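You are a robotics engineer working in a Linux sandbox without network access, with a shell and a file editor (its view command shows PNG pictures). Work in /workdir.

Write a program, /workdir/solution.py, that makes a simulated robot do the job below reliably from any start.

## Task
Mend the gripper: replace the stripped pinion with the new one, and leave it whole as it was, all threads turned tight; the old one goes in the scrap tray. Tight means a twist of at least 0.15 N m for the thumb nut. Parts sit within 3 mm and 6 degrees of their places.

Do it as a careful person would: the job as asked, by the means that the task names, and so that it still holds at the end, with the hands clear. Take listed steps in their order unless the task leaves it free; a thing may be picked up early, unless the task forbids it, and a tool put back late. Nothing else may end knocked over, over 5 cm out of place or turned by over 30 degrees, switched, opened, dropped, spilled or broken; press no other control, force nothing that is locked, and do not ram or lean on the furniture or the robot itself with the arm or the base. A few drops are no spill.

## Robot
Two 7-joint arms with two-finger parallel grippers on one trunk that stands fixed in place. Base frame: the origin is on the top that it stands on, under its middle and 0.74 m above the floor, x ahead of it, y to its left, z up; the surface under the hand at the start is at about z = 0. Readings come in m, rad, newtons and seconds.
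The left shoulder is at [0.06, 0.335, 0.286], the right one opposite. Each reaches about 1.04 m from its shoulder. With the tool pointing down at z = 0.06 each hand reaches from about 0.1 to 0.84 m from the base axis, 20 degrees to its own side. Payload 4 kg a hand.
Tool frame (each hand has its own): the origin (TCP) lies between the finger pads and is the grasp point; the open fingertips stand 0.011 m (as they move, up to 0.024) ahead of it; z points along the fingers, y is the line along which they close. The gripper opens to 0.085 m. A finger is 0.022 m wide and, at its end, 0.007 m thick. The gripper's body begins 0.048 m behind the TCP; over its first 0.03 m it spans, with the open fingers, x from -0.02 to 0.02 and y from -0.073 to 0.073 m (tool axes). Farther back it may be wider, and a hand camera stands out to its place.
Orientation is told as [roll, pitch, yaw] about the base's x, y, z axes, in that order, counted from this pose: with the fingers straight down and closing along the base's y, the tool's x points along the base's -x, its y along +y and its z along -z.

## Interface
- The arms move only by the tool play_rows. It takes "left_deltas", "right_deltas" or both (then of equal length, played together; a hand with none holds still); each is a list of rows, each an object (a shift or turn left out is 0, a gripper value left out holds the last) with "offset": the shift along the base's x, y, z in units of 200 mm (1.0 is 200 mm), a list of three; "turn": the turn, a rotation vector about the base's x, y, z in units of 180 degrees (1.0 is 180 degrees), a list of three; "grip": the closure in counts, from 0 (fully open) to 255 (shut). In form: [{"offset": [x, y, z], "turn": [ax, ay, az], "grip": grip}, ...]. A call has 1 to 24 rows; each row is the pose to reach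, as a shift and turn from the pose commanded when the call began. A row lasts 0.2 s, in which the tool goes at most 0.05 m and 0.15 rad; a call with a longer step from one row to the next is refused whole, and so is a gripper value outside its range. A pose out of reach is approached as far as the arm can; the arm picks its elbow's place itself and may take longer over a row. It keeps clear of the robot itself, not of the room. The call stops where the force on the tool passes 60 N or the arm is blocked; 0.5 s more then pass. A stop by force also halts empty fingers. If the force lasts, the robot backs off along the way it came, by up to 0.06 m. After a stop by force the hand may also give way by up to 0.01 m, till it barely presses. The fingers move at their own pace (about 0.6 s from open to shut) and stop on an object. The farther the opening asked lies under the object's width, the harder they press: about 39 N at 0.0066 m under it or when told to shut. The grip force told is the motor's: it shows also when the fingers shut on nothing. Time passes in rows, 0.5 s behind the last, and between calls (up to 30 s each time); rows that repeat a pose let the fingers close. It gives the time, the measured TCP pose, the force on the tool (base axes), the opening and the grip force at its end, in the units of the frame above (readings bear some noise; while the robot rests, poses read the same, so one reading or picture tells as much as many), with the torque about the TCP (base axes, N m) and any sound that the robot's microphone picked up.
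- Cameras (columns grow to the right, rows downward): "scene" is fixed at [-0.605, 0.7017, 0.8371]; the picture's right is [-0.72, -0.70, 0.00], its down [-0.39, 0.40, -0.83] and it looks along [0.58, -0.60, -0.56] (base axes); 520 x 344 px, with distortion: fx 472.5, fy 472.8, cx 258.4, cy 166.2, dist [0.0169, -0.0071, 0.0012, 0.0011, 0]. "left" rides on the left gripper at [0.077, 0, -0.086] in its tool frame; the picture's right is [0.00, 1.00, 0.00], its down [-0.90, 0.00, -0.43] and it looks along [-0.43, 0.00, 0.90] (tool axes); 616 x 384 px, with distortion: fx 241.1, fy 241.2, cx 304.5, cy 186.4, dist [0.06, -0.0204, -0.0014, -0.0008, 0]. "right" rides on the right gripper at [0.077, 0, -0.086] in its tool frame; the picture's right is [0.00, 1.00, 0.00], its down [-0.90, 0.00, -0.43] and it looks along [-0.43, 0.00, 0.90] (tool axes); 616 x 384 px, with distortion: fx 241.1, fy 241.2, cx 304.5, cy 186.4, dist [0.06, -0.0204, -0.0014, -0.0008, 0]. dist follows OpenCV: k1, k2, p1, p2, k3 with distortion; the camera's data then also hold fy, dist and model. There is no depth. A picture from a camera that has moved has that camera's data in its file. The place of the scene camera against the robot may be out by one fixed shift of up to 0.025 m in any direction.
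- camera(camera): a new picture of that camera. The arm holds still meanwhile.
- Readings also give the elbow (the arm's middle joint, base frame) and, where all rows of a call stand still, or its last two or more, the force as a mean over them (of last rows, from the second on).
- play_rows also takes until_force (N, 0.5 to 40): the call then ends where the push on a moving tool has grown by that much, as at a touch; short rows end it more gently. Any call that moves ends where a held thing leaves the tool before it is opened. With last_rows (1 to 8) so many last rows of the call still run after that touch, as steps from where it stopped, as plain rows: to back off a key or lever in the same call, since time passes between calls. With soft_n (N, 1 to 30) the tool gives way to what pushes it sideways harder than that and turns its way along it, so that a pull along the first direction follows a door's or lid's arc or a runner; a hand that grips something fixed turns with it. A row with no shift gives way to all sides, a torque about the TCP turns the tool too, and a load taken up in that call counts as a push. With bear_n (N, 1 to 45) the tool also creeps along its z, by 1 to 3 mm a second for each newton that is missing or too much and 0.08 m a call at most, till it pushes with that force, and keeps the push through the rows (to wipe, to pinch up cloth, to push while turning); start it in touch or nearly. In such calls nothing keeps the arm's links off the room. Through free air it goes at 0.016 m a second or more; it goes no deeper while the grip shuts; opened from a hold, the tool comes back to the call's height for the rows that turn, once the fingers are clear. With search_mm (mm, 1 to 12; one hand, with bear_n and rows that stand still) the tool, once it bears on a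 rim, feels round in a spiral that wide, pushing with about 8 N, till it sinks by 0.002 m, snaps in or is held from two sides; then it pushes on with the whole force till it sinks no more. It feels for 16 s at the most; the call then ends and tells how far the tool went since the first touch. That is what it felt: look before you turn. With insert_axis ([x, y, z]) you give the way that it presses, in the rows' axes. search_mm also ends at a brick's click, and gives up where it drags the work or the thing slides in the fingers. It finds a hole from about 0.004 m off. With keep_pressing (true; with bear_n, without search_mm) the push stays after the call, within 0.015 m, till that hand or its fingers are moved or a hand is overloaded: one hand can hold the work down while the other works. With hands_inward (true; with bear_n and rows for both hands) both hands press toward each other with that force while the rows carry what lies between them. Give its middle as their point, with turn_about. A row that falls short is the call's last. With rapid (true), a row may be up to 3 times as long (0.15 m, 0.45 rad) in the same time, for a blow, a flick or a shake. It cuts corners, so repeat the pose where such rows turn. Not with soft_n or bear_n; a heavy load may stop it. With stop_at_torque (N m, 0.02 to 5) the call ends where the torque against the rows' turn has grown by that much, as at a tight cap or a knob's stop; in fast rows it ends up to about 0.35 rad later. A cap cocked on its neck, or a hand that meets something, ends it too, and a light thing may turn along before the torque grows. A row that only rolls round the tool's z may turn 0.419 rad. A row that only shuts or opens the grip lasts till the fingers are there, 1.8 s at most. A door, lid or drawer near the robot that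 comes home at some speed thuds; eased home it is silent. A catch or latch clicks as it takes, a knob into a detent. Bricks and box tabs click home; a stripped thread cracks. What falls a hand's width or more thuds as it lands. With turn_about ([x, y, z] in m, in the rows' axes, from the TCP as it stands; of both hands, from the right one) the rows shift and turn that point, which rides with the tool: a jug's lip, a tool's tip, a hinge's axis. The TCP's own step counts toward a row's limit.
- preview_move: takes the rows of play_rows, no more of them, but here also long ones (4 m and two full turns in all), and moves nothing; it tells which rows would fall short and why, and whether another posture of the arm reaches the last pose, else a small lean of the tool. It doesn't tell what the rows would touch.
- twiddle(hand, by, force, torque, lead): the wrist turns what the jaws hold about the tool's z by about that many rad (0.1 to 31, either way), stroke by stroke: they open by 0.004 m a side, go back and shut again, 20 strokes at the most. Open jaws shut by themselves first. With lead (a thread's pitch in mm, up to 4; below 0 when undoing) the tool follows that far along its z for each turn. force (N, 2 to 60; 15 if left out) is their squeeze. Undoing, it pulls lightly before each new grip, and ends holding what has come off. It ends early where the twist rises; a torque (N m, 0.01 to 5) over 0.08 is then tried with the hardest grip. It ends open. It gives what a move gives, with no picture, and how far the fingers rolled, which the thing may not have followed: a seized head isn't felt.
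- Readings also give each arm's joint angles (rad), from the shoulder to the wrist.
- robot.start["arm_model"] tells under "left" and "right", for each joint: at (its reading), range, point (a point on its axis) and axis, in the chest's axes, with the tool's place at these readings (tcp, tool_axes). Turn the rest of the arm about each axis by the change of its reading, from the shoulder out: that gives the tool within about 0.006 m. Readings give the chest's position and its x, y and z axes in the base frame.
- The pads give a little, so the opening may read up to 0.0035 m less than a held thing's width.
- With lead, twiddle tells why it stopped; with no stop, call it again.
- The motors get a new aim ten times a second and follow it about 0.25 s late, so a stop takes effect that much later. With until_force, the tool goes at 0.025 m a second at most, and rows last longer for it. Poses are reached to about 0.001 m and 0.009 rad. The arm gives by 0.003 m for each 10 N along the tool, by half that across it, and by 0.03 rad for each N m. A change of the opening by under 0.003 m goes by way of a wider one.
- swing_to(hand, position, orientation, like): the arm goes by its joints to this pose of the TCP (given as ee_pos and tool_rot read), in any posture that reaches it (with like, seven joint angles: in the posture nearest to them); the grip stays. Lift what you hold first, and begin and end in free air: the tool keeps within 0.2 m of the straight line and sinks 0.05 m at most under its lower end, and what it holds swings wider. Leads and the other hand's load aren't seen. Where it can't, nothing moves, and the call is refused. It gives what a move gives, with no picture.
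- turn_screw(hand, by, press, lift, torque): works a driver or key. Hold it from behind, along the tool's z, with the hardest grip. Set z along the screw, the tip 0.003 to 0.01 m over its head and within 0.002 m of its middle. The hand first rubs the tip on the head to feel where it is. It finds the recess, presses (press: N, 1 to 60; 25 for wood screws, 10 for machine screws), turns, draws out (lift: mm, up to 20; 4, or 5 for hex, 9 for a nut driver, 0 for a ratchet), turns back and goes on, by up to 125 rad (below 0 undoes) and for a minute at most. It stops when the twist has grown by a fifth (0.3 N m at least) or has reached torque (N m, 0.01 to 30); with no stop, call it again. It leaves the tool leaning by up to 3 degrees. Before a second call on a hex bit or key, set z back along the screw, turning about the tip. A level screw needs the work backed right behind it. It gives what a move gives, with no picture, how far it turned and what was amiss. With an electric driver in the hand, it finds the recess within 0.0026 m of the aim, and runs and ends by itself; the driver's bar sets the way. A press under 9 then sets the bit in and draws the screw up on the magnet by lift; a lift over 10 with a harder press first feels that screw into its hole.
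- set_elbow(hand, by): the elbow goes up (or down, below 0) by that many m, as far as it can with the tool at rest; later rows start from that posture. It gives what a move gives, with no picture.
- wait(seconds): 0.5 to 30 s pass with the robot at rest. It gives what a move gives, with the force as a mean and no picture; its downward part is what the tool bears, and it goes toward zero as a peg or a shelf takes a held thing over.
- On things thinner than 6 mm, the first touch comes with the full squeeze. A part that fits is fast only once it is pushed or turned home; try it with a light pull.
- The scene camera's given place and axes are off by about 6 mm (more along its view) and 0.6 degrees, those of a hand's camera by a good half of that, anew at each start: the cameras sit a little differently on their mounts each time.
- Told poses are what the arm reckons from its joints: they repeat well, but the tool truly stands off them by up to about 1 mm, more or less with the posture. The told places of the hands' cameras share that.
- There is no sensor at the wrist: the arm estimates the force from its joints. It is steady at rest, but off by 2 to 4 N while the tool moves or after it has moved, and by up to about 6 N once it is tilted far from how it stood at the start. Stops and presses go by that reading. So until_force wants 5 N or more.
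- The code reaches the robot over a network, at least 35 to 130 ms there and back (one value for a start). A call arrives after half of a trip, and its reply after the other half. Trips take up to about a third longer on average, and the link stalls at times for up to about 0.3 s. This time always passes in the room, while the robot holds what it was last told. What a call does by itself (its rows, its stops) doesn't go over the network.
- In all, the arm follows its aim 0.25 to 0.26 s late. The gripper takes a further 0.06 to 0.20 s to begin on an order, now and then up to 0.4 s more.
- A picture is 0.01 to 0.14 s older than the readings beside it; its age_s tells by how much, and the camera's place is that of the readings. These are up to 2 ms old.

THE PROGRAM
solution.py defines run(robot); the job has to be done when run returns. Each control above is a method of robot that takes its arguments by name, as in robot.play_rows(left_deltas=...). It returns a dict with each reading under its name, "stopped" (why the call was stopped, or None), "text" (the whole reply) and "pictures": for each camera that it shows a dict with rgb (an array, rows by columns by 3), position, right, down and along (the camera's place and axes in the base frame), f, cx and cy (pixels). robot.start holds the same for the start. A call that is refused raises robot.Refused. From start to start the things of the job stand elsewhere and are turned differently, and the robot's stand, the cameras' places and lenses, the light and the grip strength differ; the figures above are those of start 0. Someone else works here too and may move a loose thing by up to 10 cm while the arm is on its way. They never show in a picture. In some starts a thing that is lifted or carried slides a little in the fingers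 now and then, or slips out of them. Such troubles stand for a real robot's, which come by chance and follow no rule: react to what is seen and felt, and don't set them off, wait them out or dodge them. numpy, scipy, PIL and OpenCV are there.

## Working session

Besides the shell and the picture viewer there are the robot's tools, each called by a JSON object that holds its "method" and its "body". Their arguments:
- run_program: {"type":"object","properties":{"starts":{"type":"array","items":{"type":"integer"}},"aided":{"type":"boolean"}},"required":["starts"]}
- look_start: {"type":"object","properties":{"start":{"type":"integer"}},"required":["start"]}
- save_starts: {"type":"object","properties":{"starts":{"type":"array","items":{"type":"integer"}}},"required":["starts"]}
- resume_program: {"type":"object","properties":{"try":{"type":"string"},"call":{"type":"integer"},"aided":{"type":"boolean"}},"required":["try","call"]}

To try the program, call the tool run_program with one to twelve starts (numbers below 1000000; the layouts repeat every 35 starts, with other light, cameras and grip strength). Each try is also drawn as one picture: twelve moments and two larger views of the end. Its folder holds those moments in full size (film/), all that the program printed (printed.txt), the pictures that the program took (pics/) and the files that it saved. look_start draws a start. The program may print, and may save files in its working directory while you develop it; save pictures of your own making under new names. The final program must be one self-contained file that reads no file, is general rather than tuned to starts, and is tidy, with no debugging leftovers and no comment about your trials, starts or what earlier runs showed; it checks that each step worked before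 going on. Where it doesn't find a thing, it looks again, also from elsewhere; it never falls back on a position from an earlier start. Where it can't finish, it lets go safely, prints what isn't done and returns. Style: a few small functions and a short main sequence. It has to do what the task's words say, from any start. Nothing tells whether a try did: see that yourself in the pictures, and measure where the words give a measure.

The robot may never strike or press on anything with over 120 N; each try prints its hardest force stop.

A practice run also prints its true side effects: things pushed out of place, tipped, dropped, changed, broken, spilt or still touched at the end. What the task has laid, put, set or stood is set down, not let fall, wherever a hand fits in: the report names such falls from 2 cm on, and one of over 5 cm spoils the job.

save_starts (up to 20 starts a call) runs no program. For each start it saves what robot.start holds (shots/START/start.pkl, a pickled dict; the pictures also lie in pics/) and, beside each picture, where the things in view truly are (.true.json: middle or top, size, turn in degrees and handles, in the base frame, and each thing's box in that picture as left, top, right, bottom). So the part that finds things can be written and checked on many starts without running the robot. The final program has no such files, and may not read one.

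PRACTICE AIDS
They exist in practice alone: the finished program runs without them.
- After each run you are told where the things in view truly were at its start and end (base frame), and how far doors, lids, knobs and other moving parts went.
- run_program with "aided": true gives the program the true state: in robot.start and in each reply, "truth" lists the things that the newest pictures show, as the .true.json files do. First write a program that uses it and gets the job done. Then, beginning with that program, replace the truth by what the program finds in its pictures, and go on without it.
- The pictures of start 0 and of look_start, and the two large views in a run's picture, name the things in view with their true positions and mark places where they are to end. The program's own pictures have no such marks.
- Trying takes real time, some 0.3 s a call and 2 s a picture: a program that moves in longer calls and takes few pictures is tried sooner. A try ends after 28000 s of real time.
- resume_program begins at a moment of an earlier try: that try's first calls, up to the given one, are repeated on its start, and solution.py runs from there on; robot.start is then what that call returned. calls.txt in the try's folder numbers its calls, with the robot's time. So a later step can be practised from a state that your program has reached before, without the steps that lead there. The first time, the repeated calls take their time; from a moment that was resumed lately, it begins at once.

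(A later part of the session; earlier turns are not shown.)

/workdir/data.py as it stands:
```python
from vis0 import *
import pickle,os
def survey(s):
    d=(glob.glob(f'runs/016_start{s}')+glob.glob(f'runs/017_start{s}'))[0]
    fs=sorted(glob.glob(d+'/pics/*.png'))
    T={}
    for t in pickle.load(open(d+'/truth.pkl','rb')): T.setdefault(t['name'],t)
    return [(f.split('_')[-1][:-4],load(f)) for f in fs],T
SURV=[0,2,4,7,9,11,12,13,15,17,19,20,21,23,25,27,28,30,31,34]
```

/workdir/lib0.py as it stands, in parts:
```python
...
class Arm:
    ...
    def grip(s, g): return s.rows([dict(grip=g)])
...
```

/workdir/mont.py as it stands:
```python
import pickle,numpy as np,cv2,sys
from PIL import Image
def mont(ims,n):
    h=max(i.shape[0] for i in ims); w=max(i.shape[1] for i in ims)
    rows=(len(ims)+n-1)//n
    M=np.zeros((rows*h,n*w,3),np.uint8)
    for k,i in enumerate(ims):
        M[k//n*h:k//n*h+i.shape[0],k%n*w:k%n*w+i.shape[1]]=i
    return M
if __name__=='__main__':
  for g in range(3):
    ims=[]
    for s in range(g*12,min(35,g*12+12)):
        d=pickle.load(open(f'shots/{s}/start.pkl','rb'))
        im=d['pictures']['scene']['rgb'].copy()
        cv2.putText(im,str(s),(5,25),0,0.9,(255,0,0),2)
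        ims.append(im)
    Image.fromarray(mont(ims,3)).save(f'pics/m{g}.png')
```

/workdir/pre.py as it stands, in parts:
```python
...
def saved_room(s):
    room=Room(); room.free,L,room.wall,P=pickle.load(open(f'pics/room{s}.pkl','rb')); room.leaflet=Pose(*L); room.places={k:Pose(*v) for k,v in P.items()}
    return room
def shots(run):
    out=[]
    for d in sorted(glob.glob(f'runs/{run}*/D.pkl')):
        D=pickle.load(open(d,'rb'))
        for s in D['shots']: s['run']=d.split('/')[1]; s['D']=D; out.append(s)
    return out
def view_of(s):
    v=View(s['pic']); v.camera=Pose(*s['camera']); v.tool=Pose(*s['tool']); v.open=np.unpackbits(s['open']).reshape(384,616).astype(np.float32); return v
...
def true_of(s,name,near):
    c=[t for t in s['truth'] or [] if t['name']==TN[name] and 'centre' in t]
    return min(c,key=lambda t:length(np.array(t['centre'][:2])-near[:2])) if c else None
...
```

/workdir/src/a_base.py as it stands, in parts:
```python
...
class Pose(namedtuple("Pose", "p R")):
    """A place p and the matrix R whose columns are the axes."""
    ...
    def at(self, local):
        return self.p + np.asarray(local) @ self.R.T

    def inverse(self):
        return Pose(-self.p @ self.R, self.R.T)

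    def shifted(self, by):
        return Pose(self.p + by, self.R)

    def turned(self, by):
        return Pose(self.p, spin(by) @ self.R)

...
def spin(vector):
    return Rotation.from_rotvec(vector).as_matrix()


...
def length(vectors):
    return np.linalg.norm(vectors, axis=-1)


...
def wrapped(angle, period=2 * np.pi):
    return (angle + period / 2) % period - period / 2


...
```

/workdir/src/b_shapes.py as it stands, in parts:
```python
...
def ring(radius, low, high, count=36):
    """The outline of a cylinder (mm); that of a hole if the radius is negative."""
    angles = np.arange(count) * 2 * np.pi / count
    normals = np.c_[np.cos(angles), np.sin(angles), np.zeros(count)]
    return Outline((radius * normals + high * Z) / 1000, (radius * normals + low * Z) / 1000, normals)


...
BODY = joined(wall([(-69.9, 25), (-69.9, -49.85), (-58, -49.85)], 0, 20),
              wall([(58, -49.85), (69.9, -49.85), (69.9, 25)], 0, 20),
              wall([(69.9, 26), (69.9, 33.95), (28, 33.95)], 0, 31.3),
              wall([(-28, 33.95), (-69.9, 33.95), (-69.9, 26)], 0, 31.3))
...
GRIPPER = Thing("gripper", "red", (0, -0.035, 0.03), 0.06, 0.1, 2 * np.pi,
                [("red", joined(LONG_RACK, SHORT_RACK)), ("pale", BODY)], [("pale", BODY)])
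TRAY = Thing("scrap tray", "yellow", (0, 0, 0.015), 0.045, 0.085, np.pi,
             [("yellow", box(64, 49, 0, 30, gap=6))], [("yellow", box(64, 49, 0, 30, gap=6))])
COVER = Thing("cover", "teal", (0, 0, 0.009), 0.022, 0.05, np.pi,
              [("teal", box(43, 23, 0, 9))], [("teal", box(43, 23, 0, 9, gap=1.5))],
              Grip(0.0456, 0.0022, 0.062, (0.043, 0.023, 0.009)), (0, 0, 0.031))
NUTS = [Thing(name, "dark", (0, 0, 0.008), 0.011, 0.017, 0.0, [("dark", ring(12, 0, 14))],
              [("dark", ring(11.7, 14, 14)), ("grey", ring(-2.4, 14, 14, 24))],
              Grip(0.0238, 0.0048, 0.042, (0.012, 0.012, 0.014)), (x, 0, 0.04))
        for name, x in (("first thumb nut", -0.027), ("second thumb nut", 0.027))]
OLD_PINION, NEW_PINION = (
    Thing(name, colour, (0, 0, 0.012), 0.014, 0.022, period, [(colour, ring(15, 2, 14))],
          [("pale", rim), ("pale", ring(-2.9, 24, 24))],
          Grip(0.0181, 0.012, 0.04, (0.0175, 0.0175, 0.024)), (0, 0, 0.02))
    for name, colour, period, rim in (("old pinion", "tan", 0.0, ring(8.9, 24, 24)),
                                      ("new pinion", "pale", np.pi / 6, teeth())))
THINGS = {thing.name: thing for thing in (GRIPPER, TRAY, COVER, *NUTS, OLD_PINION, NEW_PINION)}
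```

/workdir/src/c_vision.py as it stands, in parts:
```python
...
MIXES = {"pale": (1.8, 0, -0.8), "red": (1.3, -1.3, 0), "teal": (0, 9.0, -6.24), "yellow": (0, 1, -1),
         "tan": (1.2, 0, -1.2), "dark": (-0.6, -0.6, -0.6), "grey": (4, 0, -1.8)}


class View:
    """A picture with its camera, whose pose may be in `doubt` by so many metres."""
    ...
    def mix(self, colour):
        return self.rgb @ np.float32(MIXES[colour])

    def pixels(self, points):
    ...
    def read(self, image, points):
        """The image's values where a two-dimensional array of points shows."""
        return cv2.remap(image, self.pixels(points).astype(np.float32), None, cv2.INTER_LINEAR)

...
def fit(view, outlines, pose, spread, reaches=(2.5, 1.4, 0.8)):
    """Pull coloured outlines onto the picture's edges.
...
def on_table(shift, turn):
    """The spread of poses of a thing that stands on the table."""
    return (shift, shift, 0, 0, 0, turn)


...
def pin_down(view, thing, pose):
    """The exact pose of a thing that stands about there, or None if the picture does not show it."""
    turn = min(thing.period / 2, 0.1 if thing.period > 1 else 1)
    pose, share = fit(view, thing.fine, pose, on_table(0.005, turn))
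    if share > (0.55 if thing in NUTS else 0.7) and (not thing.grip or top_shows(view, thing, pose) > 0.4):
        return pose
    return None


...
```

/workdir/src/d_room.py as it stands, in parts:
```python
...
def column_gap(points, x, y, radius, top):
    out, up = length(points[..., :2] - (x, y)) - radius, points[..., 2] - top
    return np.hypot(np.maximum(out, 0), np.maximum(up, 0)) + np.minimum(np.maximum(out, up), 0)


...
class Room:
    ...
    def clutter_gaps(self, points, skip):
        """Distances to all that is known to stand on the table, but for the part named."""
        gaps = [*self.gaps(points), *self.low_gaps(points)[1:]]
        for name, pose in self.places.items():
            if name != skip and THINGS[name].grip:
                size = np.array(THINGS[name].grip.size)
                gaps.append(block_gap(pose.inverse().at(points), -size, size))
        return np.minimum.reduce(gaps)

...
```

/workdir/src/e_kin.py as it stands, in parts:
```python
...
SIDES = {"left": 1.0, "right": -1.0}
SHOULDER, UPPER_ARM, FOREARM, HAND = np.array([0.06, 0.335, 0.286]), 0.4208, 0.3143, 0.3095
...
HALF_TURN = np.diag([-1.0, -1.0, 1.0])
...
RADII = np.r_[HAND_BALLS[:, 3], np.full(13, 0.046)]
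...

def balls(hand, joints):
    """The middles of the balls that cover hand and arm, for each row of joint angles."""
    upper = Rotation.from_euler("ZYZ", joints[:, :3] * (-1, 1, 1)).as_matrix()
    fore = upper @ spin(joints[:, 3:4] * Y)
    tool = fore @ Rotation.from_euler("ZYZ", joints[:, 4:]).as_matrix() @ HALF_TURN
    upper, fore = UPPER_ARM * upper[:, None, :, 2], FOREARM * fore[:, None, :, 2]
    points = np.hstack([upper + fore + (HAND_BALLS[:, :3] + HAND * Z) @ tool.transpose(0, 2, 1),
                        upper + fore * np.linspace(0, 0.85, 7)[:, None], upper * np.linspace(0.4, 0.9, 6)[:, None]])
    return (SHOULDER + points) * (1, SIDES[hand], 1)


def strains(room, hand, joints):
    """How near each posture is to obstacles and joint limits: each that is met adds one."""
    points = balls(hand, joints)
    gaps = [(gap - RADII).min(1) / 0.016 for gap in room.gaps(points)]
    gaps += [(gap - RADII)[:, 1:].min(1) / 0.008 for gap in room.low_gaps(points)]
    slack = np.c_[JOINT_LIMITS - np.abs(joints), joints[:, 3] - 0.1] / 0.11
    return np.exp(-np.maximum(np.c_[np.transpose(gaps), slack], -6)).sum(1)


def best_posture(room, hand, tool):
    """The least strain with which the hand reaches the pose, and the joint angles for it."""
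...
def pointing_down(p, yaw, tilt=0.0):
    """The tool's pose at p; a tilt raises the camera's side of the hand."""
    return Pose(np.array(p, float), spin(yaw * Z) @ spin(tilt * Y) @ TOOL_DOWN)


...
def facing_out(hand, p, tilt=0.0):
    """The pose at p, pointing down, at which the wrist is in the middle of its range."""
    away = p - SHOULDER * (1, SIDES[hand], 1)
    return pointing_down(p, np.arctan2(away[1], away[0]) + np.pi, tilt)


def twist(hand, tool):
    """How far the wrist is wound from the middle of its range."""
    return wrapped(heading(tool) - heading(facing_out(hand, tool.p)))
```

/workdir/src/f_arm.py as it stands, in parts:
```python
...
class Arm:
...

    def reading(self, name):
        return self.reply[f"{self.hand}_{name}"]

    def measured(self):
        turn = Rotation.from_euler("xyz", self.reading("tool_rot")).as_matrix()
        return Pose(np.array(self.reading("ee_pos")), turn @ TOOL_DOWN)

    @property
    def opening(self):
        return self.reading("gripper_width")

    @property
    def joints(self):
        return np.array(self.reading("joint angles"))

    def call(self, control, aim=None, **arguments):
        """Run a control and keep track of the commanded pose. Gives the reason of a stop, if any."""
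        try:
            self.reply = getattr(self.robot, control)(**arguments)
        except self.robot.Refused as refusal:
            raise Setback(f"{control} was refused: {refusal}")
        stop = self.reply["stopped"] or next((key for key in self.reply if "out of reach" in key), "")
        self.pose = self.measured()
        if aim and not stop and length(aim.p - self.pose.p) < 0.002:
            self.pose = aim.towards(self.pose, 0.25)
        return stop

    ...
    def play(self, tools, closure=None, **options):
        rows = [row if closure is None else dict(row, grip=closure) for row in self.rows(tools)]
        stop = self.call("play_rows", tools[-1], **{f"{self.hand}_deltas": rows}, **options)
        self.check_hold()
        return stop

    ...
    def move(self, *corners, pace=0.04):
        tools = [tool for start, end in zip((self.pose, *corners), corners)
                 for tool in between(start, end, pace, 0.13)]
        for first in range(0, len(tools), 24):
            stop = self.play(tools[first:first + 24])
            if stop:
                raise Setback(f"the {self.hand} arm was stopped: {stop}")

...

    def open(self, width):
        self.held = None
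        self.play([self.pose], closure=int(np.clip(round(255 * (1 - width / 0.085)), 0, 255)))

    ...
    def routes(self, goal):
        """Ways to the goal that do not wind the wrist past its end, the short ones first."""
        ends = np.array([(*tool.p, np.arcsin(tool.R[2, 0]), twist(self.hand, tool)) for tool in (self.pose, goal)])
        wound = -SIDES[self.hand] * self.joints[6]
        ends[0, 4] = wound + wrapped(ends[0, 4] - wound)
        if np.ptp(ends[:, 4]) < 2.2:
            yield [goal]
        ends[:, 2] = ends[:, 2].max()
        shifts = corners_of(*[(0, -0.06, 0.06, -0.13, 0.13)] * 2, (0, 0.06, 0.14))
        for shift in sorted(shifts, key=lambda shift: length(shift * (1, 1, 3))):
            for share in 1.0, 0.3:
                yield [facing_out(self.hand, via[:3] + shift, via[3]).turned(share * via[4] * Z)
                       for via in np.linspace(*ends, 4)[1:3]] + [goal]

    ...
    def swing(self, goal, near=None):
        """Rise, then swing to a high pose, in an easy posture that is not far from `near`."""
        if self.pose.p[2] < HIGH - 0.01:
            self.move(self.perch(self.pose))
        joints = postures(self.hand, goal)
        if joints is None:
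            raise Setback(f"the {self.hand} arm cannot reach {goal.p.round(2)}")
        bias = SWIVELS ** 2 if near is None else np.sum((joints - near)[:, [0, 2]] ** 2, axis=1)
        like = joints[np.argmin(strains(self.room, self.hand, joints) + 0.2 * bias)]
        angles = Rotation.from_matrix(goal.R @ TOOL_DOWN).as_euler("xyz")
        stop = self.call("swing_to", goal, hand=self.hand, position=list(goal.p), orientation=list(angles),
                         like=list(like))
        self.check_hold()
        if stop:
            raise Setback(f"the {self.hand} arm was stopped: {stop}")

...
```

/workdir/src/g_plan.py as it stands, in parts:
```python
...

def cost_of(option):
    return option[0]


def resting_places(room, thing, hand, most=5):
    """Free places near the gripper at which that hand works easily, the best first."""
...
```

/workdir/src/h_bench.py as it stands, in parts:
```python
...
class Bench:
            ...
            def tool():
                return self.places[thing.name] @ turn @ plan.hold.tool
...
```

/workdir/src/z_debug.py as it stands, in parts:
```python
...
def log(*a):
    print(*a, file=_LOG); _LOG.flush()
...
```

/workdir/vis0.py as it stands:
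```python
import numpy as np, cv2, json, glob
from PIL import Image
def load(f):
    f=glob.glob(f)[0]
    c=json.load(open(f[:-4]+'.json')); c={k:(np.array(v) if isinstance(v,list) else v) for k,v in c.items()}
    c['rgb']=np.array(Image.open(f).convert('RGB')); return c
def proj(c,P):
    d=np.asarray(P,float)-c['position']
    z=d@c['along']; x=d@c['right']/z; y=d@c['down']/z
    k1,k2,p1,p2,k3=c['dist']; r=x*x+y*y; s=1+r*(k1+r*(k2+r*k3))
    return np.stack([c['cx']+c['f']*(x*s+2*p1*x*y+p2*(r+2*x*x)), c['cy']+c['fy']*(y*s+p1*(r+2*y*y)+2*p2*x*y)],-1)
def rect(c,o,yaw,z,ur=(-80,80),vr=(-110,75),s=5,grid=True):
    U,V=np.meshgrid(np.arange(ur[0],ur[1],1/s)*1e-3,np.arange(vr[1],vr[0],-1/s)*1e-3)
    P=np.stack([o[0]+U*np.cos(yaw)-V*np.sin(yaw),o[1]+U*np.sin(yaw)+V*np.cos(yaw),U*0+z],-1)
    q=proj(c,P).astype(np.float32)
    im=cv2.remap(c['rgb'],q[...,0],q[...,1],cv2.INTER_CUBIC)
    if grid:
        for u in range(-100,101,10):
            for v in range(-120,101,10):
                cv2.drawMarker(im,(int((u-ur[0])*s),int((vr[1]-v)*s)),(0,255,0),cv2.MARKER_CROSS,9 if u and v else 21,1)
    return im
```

```bash
cd /workdir && cat > t.py <<'E'
from pre import *
S=shots('021')+shots('019')
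rng=np.random.default_rng(1)
for s in S:
    if s['held'] and s['held'][0]!='old pinion' and 'gripper' in s['places']:
        g=Pose(*s['places']['gripper']); v=view_of(s)
        if length((v.tool.p-g.p)[:2])>0.035: continue
        out=[]
        for d in (0,.003,.005,.01,.03):
            sh=[]
            for a in ([0] if d==0 else (0,1.57,3.14,4.71)):
                q=g.shifted(d*spin(a*Z)@g.R[:,0])
                p,share=fit(v,GRIPPER.fine,q,on_table(.0008,.008),(1.0,))
                sh.append(share)
            out.append(np.round(sh,2))
        print(s['run'],s['n'],s['held'][0][:9],*out)
E
python3 t.py
```

```text
021_start1 181 new pinio [1.] [1. 1. 1. 1.] [1.  0.6 1.  0.6] [0.37 0.6  0.4  0.75] [0.26 0.51 0.51 0.56]
021_start1 183 new pinio [1.] [1. 1. 1. 1.] [1.   0.66 1.   0.66] [0.29 0.66 0.98 0.71] [0.1  0.54 0.5  0.42]
021_start1 206 cover [1.] [1. 1. 1. 1.] [1.   0.6  1.   0.65] [1.   0.6  0.27 0.69] [0.22 0.56 0.11 0.53]
021_start1 208 cover [1.] [1. 1. 1. 1.] [1.   0.6  1.   0.66] [1.   1.   0.96 0.78] [0.22 0.45 0.07 0.62]
021_start13 195 new pinio [1.] [1. 1. 1. 1.] [1.   0.96 1.   0.6 ] [0.33 1.   0.42 0.84] [0.33 0.51 0.31 0.47]
021_start13 197 new pinio [1.] [1. 1. 1. 1.] [1.  0.6 1.  0.6] [1.   0.6  0.33 0.82] [0.23 0.55 0.42 0.42]
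021_start13 218 cover [1.] [1. 1. 1. 1.] [1.   0.6  1.   0.65] [1.   1.   0.33 0.84] [1.   0.58 0.11 0.49]
021_start13 220 cover [1.] [1. 1. 1. 1.] [1.   0.6  1.   0.66] [0.98 0.6  1.   0.84] [0.27 0.56 0.45 0.54]
021_start2 181 new pinio [1.] [1. 1. 1. 1.] [1.  0.6 1.  0.6] [0.4  1.   1.   0.78] [0.79 0.52 0.26 0.53]
021_start2 183 new pinio [1.] [1. 1. 1. 1.] [1.   0.67 1.   0.67] [1.   0.67 1.   0.85] [0.74 0.55 0.16 0.45]
021_start2 204 cover [1.] [1.   1.   1.   0.65] [1.   0.6  1.   0.65] [1.   0.6  0.95 0.8 ] [0.15 0.47 0.09 0.59]
021_start2 206 cover [1.] [1.   1.   1.   0.65] [0.39 0.61 1.   0.66] [0.93 0.6  1.   0.8 ] [0.54 0.47 0.15 0.56]
021_start3 187 new pinio [1.] [1. 1. 1. 1.] [0.4  0.6  1.   0.64] [0.4  0.6  0.35 0.8 ] [0.82 0.51 0.29 0.53]
021_start3 189 new pinio [1.] [1.   1.   1.   0.66] [0.34 0.66 1.   0.66] [0.33 0.66 1.   0.83] [0.83 0.54 0.15 0.55]
021_start3 210 cover [1.] [1. 1. 1. 1.] [0.34 0.6  1.   0.65] [0.31 0.6  1.   0.78] [0.15 0.51 0.65 0.76]
021_start3 212 cover [1.] [1.   1.   1.   0.65] [0.36 1.   1.   0.66] [0.39 0.6  1.   0.78] [0.28 0.58 0.2  0.62]
021_start3 251 first thu [1.] [0.91 1.   1.   1.  ] [0.91 1.   1.   1.  ] [0.45 0.97 0.41 0.47] [0.82 0.47 0.23 0.38]
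021_start3 253 first thu [1.] [0.91 1.   1.   1.  ] [0.91 1.   1.   1.  ] [0.45 0.97 0.42 0.47] [0.82 0.42 0.25 0.39]
021_start7 187 new pinio [1.] [1. 1. 1. 1.] [1.  0.6 1.  0.6] [0.98 0.6  0.42 0.67] [0.31 0.46 0.51 0.53]
021_start7 189 new pinio [1.] [1.   0.98 1.   1.  ] [1.   0.66 1.   0.66] [0.95 0.66 1.   0.68] [0.1  0.55 0.42 0.51]
021_start7 210 cover [1.] [1. 1. 1. 1.] [1.   0.6  1.   0.65] [1.   1.   1.   0.67] [0.31 0.56 0.11 0.61]
021_start7 212 cover [1.] [1. 1. 1. 1.] [1.   0.6  1.   0.66] [0.98 0.6  1.   0.66] [0.09 0.49 0.34 0.56]
021_start7 233 first thu [0.98] [0.98 0.98 0.98 0.98] [0.99 0.98 0.98 0.54] [0.61 0.81 0.35 0.92] [0.21 0.54 0.2  0.49]
019_start3 132 new pinio [1.] [1. 1. 1. 1.] [1.   1.   0.51 1.  ] [0.48 1.   0.74 0.66] [0.35 0.31 0.72 0.44]
019_start3 135 new pinio [1.] [1. 1. 1. 1.] [0.34 0.6  1.   0.62] [0.34 0.6  1.   0.8 ] [0.82 0.51 0.15 0.47]
019_start3 153 cover [1.] [1. 1. 1. 1.] [0.41 1.   1.   1.  ] [0.95 0.95 1.   0.67] [0.35 0.35 0.42 0.39]
019_start3 156 cover [1.] [1. 1. 1. 1.] [0.34 0.6  1.   0.65] [0.3  0.6  1.   0.78] [0.13 0.51 0.16 0.55]
019_start7 132 new pinio [1.] [1. 1. 1. 1.] [0.52 1.   1.   1.  ] [0.93 1.   1.   0.49] [0.68 0.3  0.36 0.41]
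019_start7 135 new pinio [1.] [1. 1. 1. 1.] [1.  0.6 1.  0.6] [1.   0.6  1.   0.62] [0.13 0.55 0.49 0.5 ]
019_start7 153 cover [1.] [1.   1.   0.41 1.  ] [1. 1. 1. 1.] [0.76 0.55 0.64 0.62] [0.36 0.38 0.36 0.4 ]
019_start7 156 cover [1.] [1. 1. 1. 1.] [1.   0.6  0.4  0.66] [1.   0.6  0.39 0.66] [0.16 0.47 0.33 0.54]
```

```bash
cd /workdir && cat > t.py <<'E'
from pre import *
S=shots('021')
LOG={'n1':(0.7,0,-0.7),'n2':(0.8,0,-0.6)}
om=View.mix
View.mix=lambda self,c: np.log(self.rgb+0.04)@np.float32(LOG[c]) if c in LOG else om(self,c)
res={}
for s in S:
    if 'spot' in s and s['spot'][0]=='gripper' and s['spot'][2]:
        g=Pose(*s['spot'][2]); v=view_of(s)
        t=true_of(s,'gripper',g.p)
        if t is None: continue
        yaw=g.yaw
        tp=np.array(t['centre'])
        for c in ('pale','n1','n2'):
            p,sh=fit(v,[(c,BODY)],Pose(*s['spot'][1]) if length(s['spot'][1][0]-g.p)<.004 else g,on_table(.005,.1))
            res.setdefault((c,bool(s['held'])),[]).append([*(p.inverse().at(tp)[:2]*1000),np.degrees(wrapped(p.yaw-np.radians(t['yaw']))),sh])
for k,a in res.items():
    a=np.array(a); m=np.median(a,0); print(k,len(a),'med',m,'sd',a.std(0),'max',np.abs(a-m).max(0))
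E
python3 t.py
```

```text
('pale', False) 64 med [-0.35  6.44 -0.01  1.  ] sd [0.8  0.63 0.34 0.  ] max [1.64 1.7  0.76 0.  ]
('n1', False) 64 med [-0.51  6.09  0.02  1.  ] sd [0.83 0.62 0.34 0.  ] max [2.08 1.71 0.82 0.02]
('n2', False) 64 med [-0.46  6.18 -0.01  1.  ] sd [0.82 0.61 0.34 0.  ] max [1.91 1.68 0.79 0.02]
('pale', True) 12 med [-0.84  6.65  0.02  1.  ] sd [1.26 0.64 0.27 0.03] max [3.78 1.22 0.49 0.09]
('n1', True) 12 med [-0.92  6.5   0.07  1.  ] sd [0.64 0.58 0.21 0.01] max [1.54 0.99 0.42 0.02]
('n2', True) 12 med [-0.98  6.6   0.02  1.  ] sd [0.61 0.59 0.22 0.01] max [1.5  1.04 0.5  0.02]
```

```bash
cd /workdir && cp -r src src_v1 && python3 - <<'E'
import re
def sub(path, old, new):
    s=open(path).read()
    assert s.count(old)==1,(path,old,s.count(old))
    open(path,'w').write(s.replace(old,new))
# --- shapes and vision
sub('src/b_shapes.py','[("dark", ring(11.7, 14, 14)), ("grey", ring(-2.4, 14, 14, 24))]','[("dim", ring(11.7, 14, 14)), ("lit", ring(-2.4, 14, 14, 24))]')
sub('src/b_shapes.py','THINGS = {thing.name: thing for thing in (GRIPPER, TRAY, COVER, *NUTS, OLD_PINION, NEW_PINION)}',
 'PARTS = {part.name: part for part in (COVER, *NUTS, OLD_PINION, NEW_PINION)}')
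sub('src/c_vision.py','''"dark": (-0.6, -0.6, -0.6), "grey": (4, 0, -1.8)}
''','''"dark": (-0.6, -0.6, -0.6)}
LOG_MIXES = {"dim": (0, 0, -0.6), "lit": (0.6, 0, 0)}
''')
sub('src/c_vision.py','''        return self.rgb @ np.float32(MIXES[colour])
''','''        if colour in LOG_MIXES:
            return np.log(self.rgb + 0.04) @ np.float32(LOG_MIXES[colour])
        return self.rgb @ np.float32(MIXES[colour])
''')
sub('src/c_vision.py','share > (0.55 if thing in NUTS else 0.7) and','share > 0.7 and')
sub('src/d_room.py','''            if name != skip and THINGS[name].grip:
                size = np.array(THINGS[name].grip.size)''','''            if name != skip and name in PARTS:
                size = np.array(PARTS[name].grip.size)''')
# --- kinematics
sub('src/e_kin.py','''def balls(hand, joints):
    """The middles of the balls that cover hand and arm, for each row of joint angles."""
    upper = Rotation.from_euler("ZYZ", joints[:, :3] * (-1, 1, 1)).as_matrix()
    fore = upper @ spin(joints[:, 3:4] * Y)
    tool = fore @ Rotation.from_euler("ZYZ", joints[:, 4:]).as_matrix() @ HALF_TURN
    upper, fore = UPPER_ARM * upper[:, None, :, 2], FOREARM * fore[:, None, :, 2]
''','''def links(joints):
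    """The left arm's upper arm, forearm and tool axes, for each row of joint angles."""
    upper = Rotation.from_euler("ZYZ", joints[:, :3] * (-1, 1, 1)).as_matrix()
    fore = upper @ spin(joints[:, 3:4] * Y)
    tool = fore @ Rotation.from_euler("ZYZ", joints[:, 4:]).as_matrix() @ HALF_TURN
    return UPPER_ARM * upper[:, None, :, 2], FOREARM * fore[:, None, :, 2], tool


def tool_at(hand, joints):
    mirror = np.array([1, SIDES[hand], 1])
    upper, fore, axes = map(np.squeeze, links(joints[None]))
    return Pose((SHOULDER + upper + fore + HAND * axes[:, 2]) * mirror, axes * np.outer(mirror, mirror))


def balls(hand, joints):
    """The middles of the balls that cover hand and arm, for each row of joint angles."""
    upper, fore, tool = links(joints)
''')
sub('src/e_kin.py','''    gaps = [(gap - RADII).min(1) / 0.016 for gap in room.gaps(points)]
''','''    other_arm = column_gap(points, SHOULDER[0], -SIDES[hand] * SHOULDER[1], 0.05, 0.76)
    gaps = [(gap - RADII).min(1) / 0.016 for gap in (*room.gaps(points), other_arm)]
''')
open('src/e_kin.py','a').write('''def azimuth(hand, p):
    """In which direction a place lies from the shoulder: 0 is ahead, and the arm's own side is positive."""
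    return np.arctan2(SIDES[hand] * p[1] - SHOULDER[1], p[0] - SHOULDER[0])


def outward(hand, direction, radius):
    """A high pose in that direction from the shoulder."""
    place = SHOULDER * (1, 1, 0) + radius * spin(direction * Z) @ X + 0.42 * Z
    return facing_out(hand, place * (1, SIDES[hand], 1))


def legs(corners, longest):
    """Postures in steps that turn no joint but the last by more than `longest`."""
    return np.vstack([np.linspace(start, end, int(np.abs(end - start)[:6].max() / longest) + 2)[1:]
                      for start, end in zip(corners, corners[1:])])


def joint_way(room, hand, start, end):
    """The cost of a swing and the postures on its way; the arm tucks itself in where it has to."""
    first, last = (best_posture(room, hand, outward(hand, azimuth(hand, tool_at(hand, joints).p), 0.15))[1]
                   for joints in (start, end))
    ways = [start, end], [start, first, end], [start, last, end], [start, first, last, end]
    cost, way = min(((strains(room, hand, legs(way, 0.1)).max() + 0.08 * len(way), way) for way in ways), key=cost_of)
    return cost, legs(way, 1.2)


def cost_of(option):
    return option[0]


''')
sub('src/g_plan.py','''def cost_of(option):
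    return option[0]


''','')
# --- arm
sub('src/f_arm.py','''    def call(self, control''','''    @property
    def wound(self):
        """The wrist's twist, which may be over half a turn."""
        joint = -SIDES[self.hand] * self.joints[6]
        return joint + wrapped(twist(self.hand, self.pose) - joint)

    def call(self, control''')
sub('src/f_arm.py','''        wound = -SIDES[self.hand] * self.joints[6]
        ends[0, 4] = wound + wrapped(ends[0, 4] - wound)
''','''        ends[0, 4] = self.wound
''')
sub('src/f_arm.py','''    def open(self, width):''','''    def roll_to(self, tool):
        """Spin the wrist on the spot to the heading of a pose nearby, and go there."""
        angle = twist(self.hand, tool) - self.wound
        self.play([self.pose.turned(turn * Z) for turn in np.linspace(0, angle, int(abs(angle) / 0.38) + 2)[1:]])
        self.move(tool)

    def open(self, width):''')
sub('src/f_arm.py','''        like = joints[np.argmin(strains(self.room, self.hand, joints) + 0.2 * bias)]
        angles''','''        end = joints[np.argmin(strains(self.room, self.hand, joints) + 0.2 * bias)]
        for via in joint_way(self.room, self.hand, self.joints, end)[1][:-1]:
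            self.swing_to(tool_at(self.hand, via), via)
        self.swing_to(goal, end)

    def swing_to(self, goal, like):
        angles''')
E
cat > t.py <<'E'
from pre import *
print(tool_at('left',np.array([0.077, 0.323, -0.534, 1.491, 0.164, 1.377, 2.522])))
print(tool_at('right',np.array([-0.663, 0.557, -1.353, 1.454, 0.543, 1.555, 2.48])))
room=saved_room(20)
t=time.time()
a=best_posture(room,'right',pointing_down((-.0866,-.1616,.37),-.429))[1]; b=best_posture(room,'right',facing_out('right',np.array((.2,.1,.37))))[1]
c,w=joint_way(room,'right',a,b); print(c,time.time()-t); print(a); 
for q in w: print(q,tool_at('right',q).p)
a=best_posture(room,'right',outward('right',1.57,.28))[1]
c,w=joint_way(room,'right',a,b); print(c); print(a); 
for q in w: print(q,tool_at('right',q).p)
E
python3 t.py
```

```text
Pose(p=array([0.44, 0.15, 0.31]), R=array([[-1.,  0., -0.],
       [ 0.,  1.,  0.],
       [ 0.,  0., -1.]]))
Pose(p=array([ 0.48, -0.28,  0.33]), R=array([[-1.,  0.,  0.],
       [ 0.,  1.,  0.],
       [-0.,  0., -1.]]))
0.43139824136654664 0.008194208145141602
[ 2.27 -0.21  0.    1.84 -0.    1.51  0.44]
[ 2.27 -0.39  0.    1.79 -0.    1.74 -0.  ] [-0.04 -0.22  0.42]
[ 1.26 -0.39  0.    1.79  0.    1.74 -0.  ] [ 0.11 -0.19  0.42]
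[ 1.26  0.35  0.    1.23 -0.    1.56 -0.  ] [0.2  0.1  0.37]
0.3292418297094928
[-1.57 -0.08  0.    1.57  0.    1.65 -0.  ]
[-0.63 -0.18  0.    1.64  0.    1.68 -0.  ] [ 0.25 -0.47  0.42]
[ 0.32 -0.29  0.    1.72  0.    1.71 -0.  ] [ 0.24 -0.28  0.42]
[ 1.26 -0.39  0.    1.79  0.    1.74 -0.  ] [ 0.11 -0.19  0.42]
[ 1.26  0.35  0.    1.23 -0.    1.56 -0.  ] [0.2  0.1  0.37]
```

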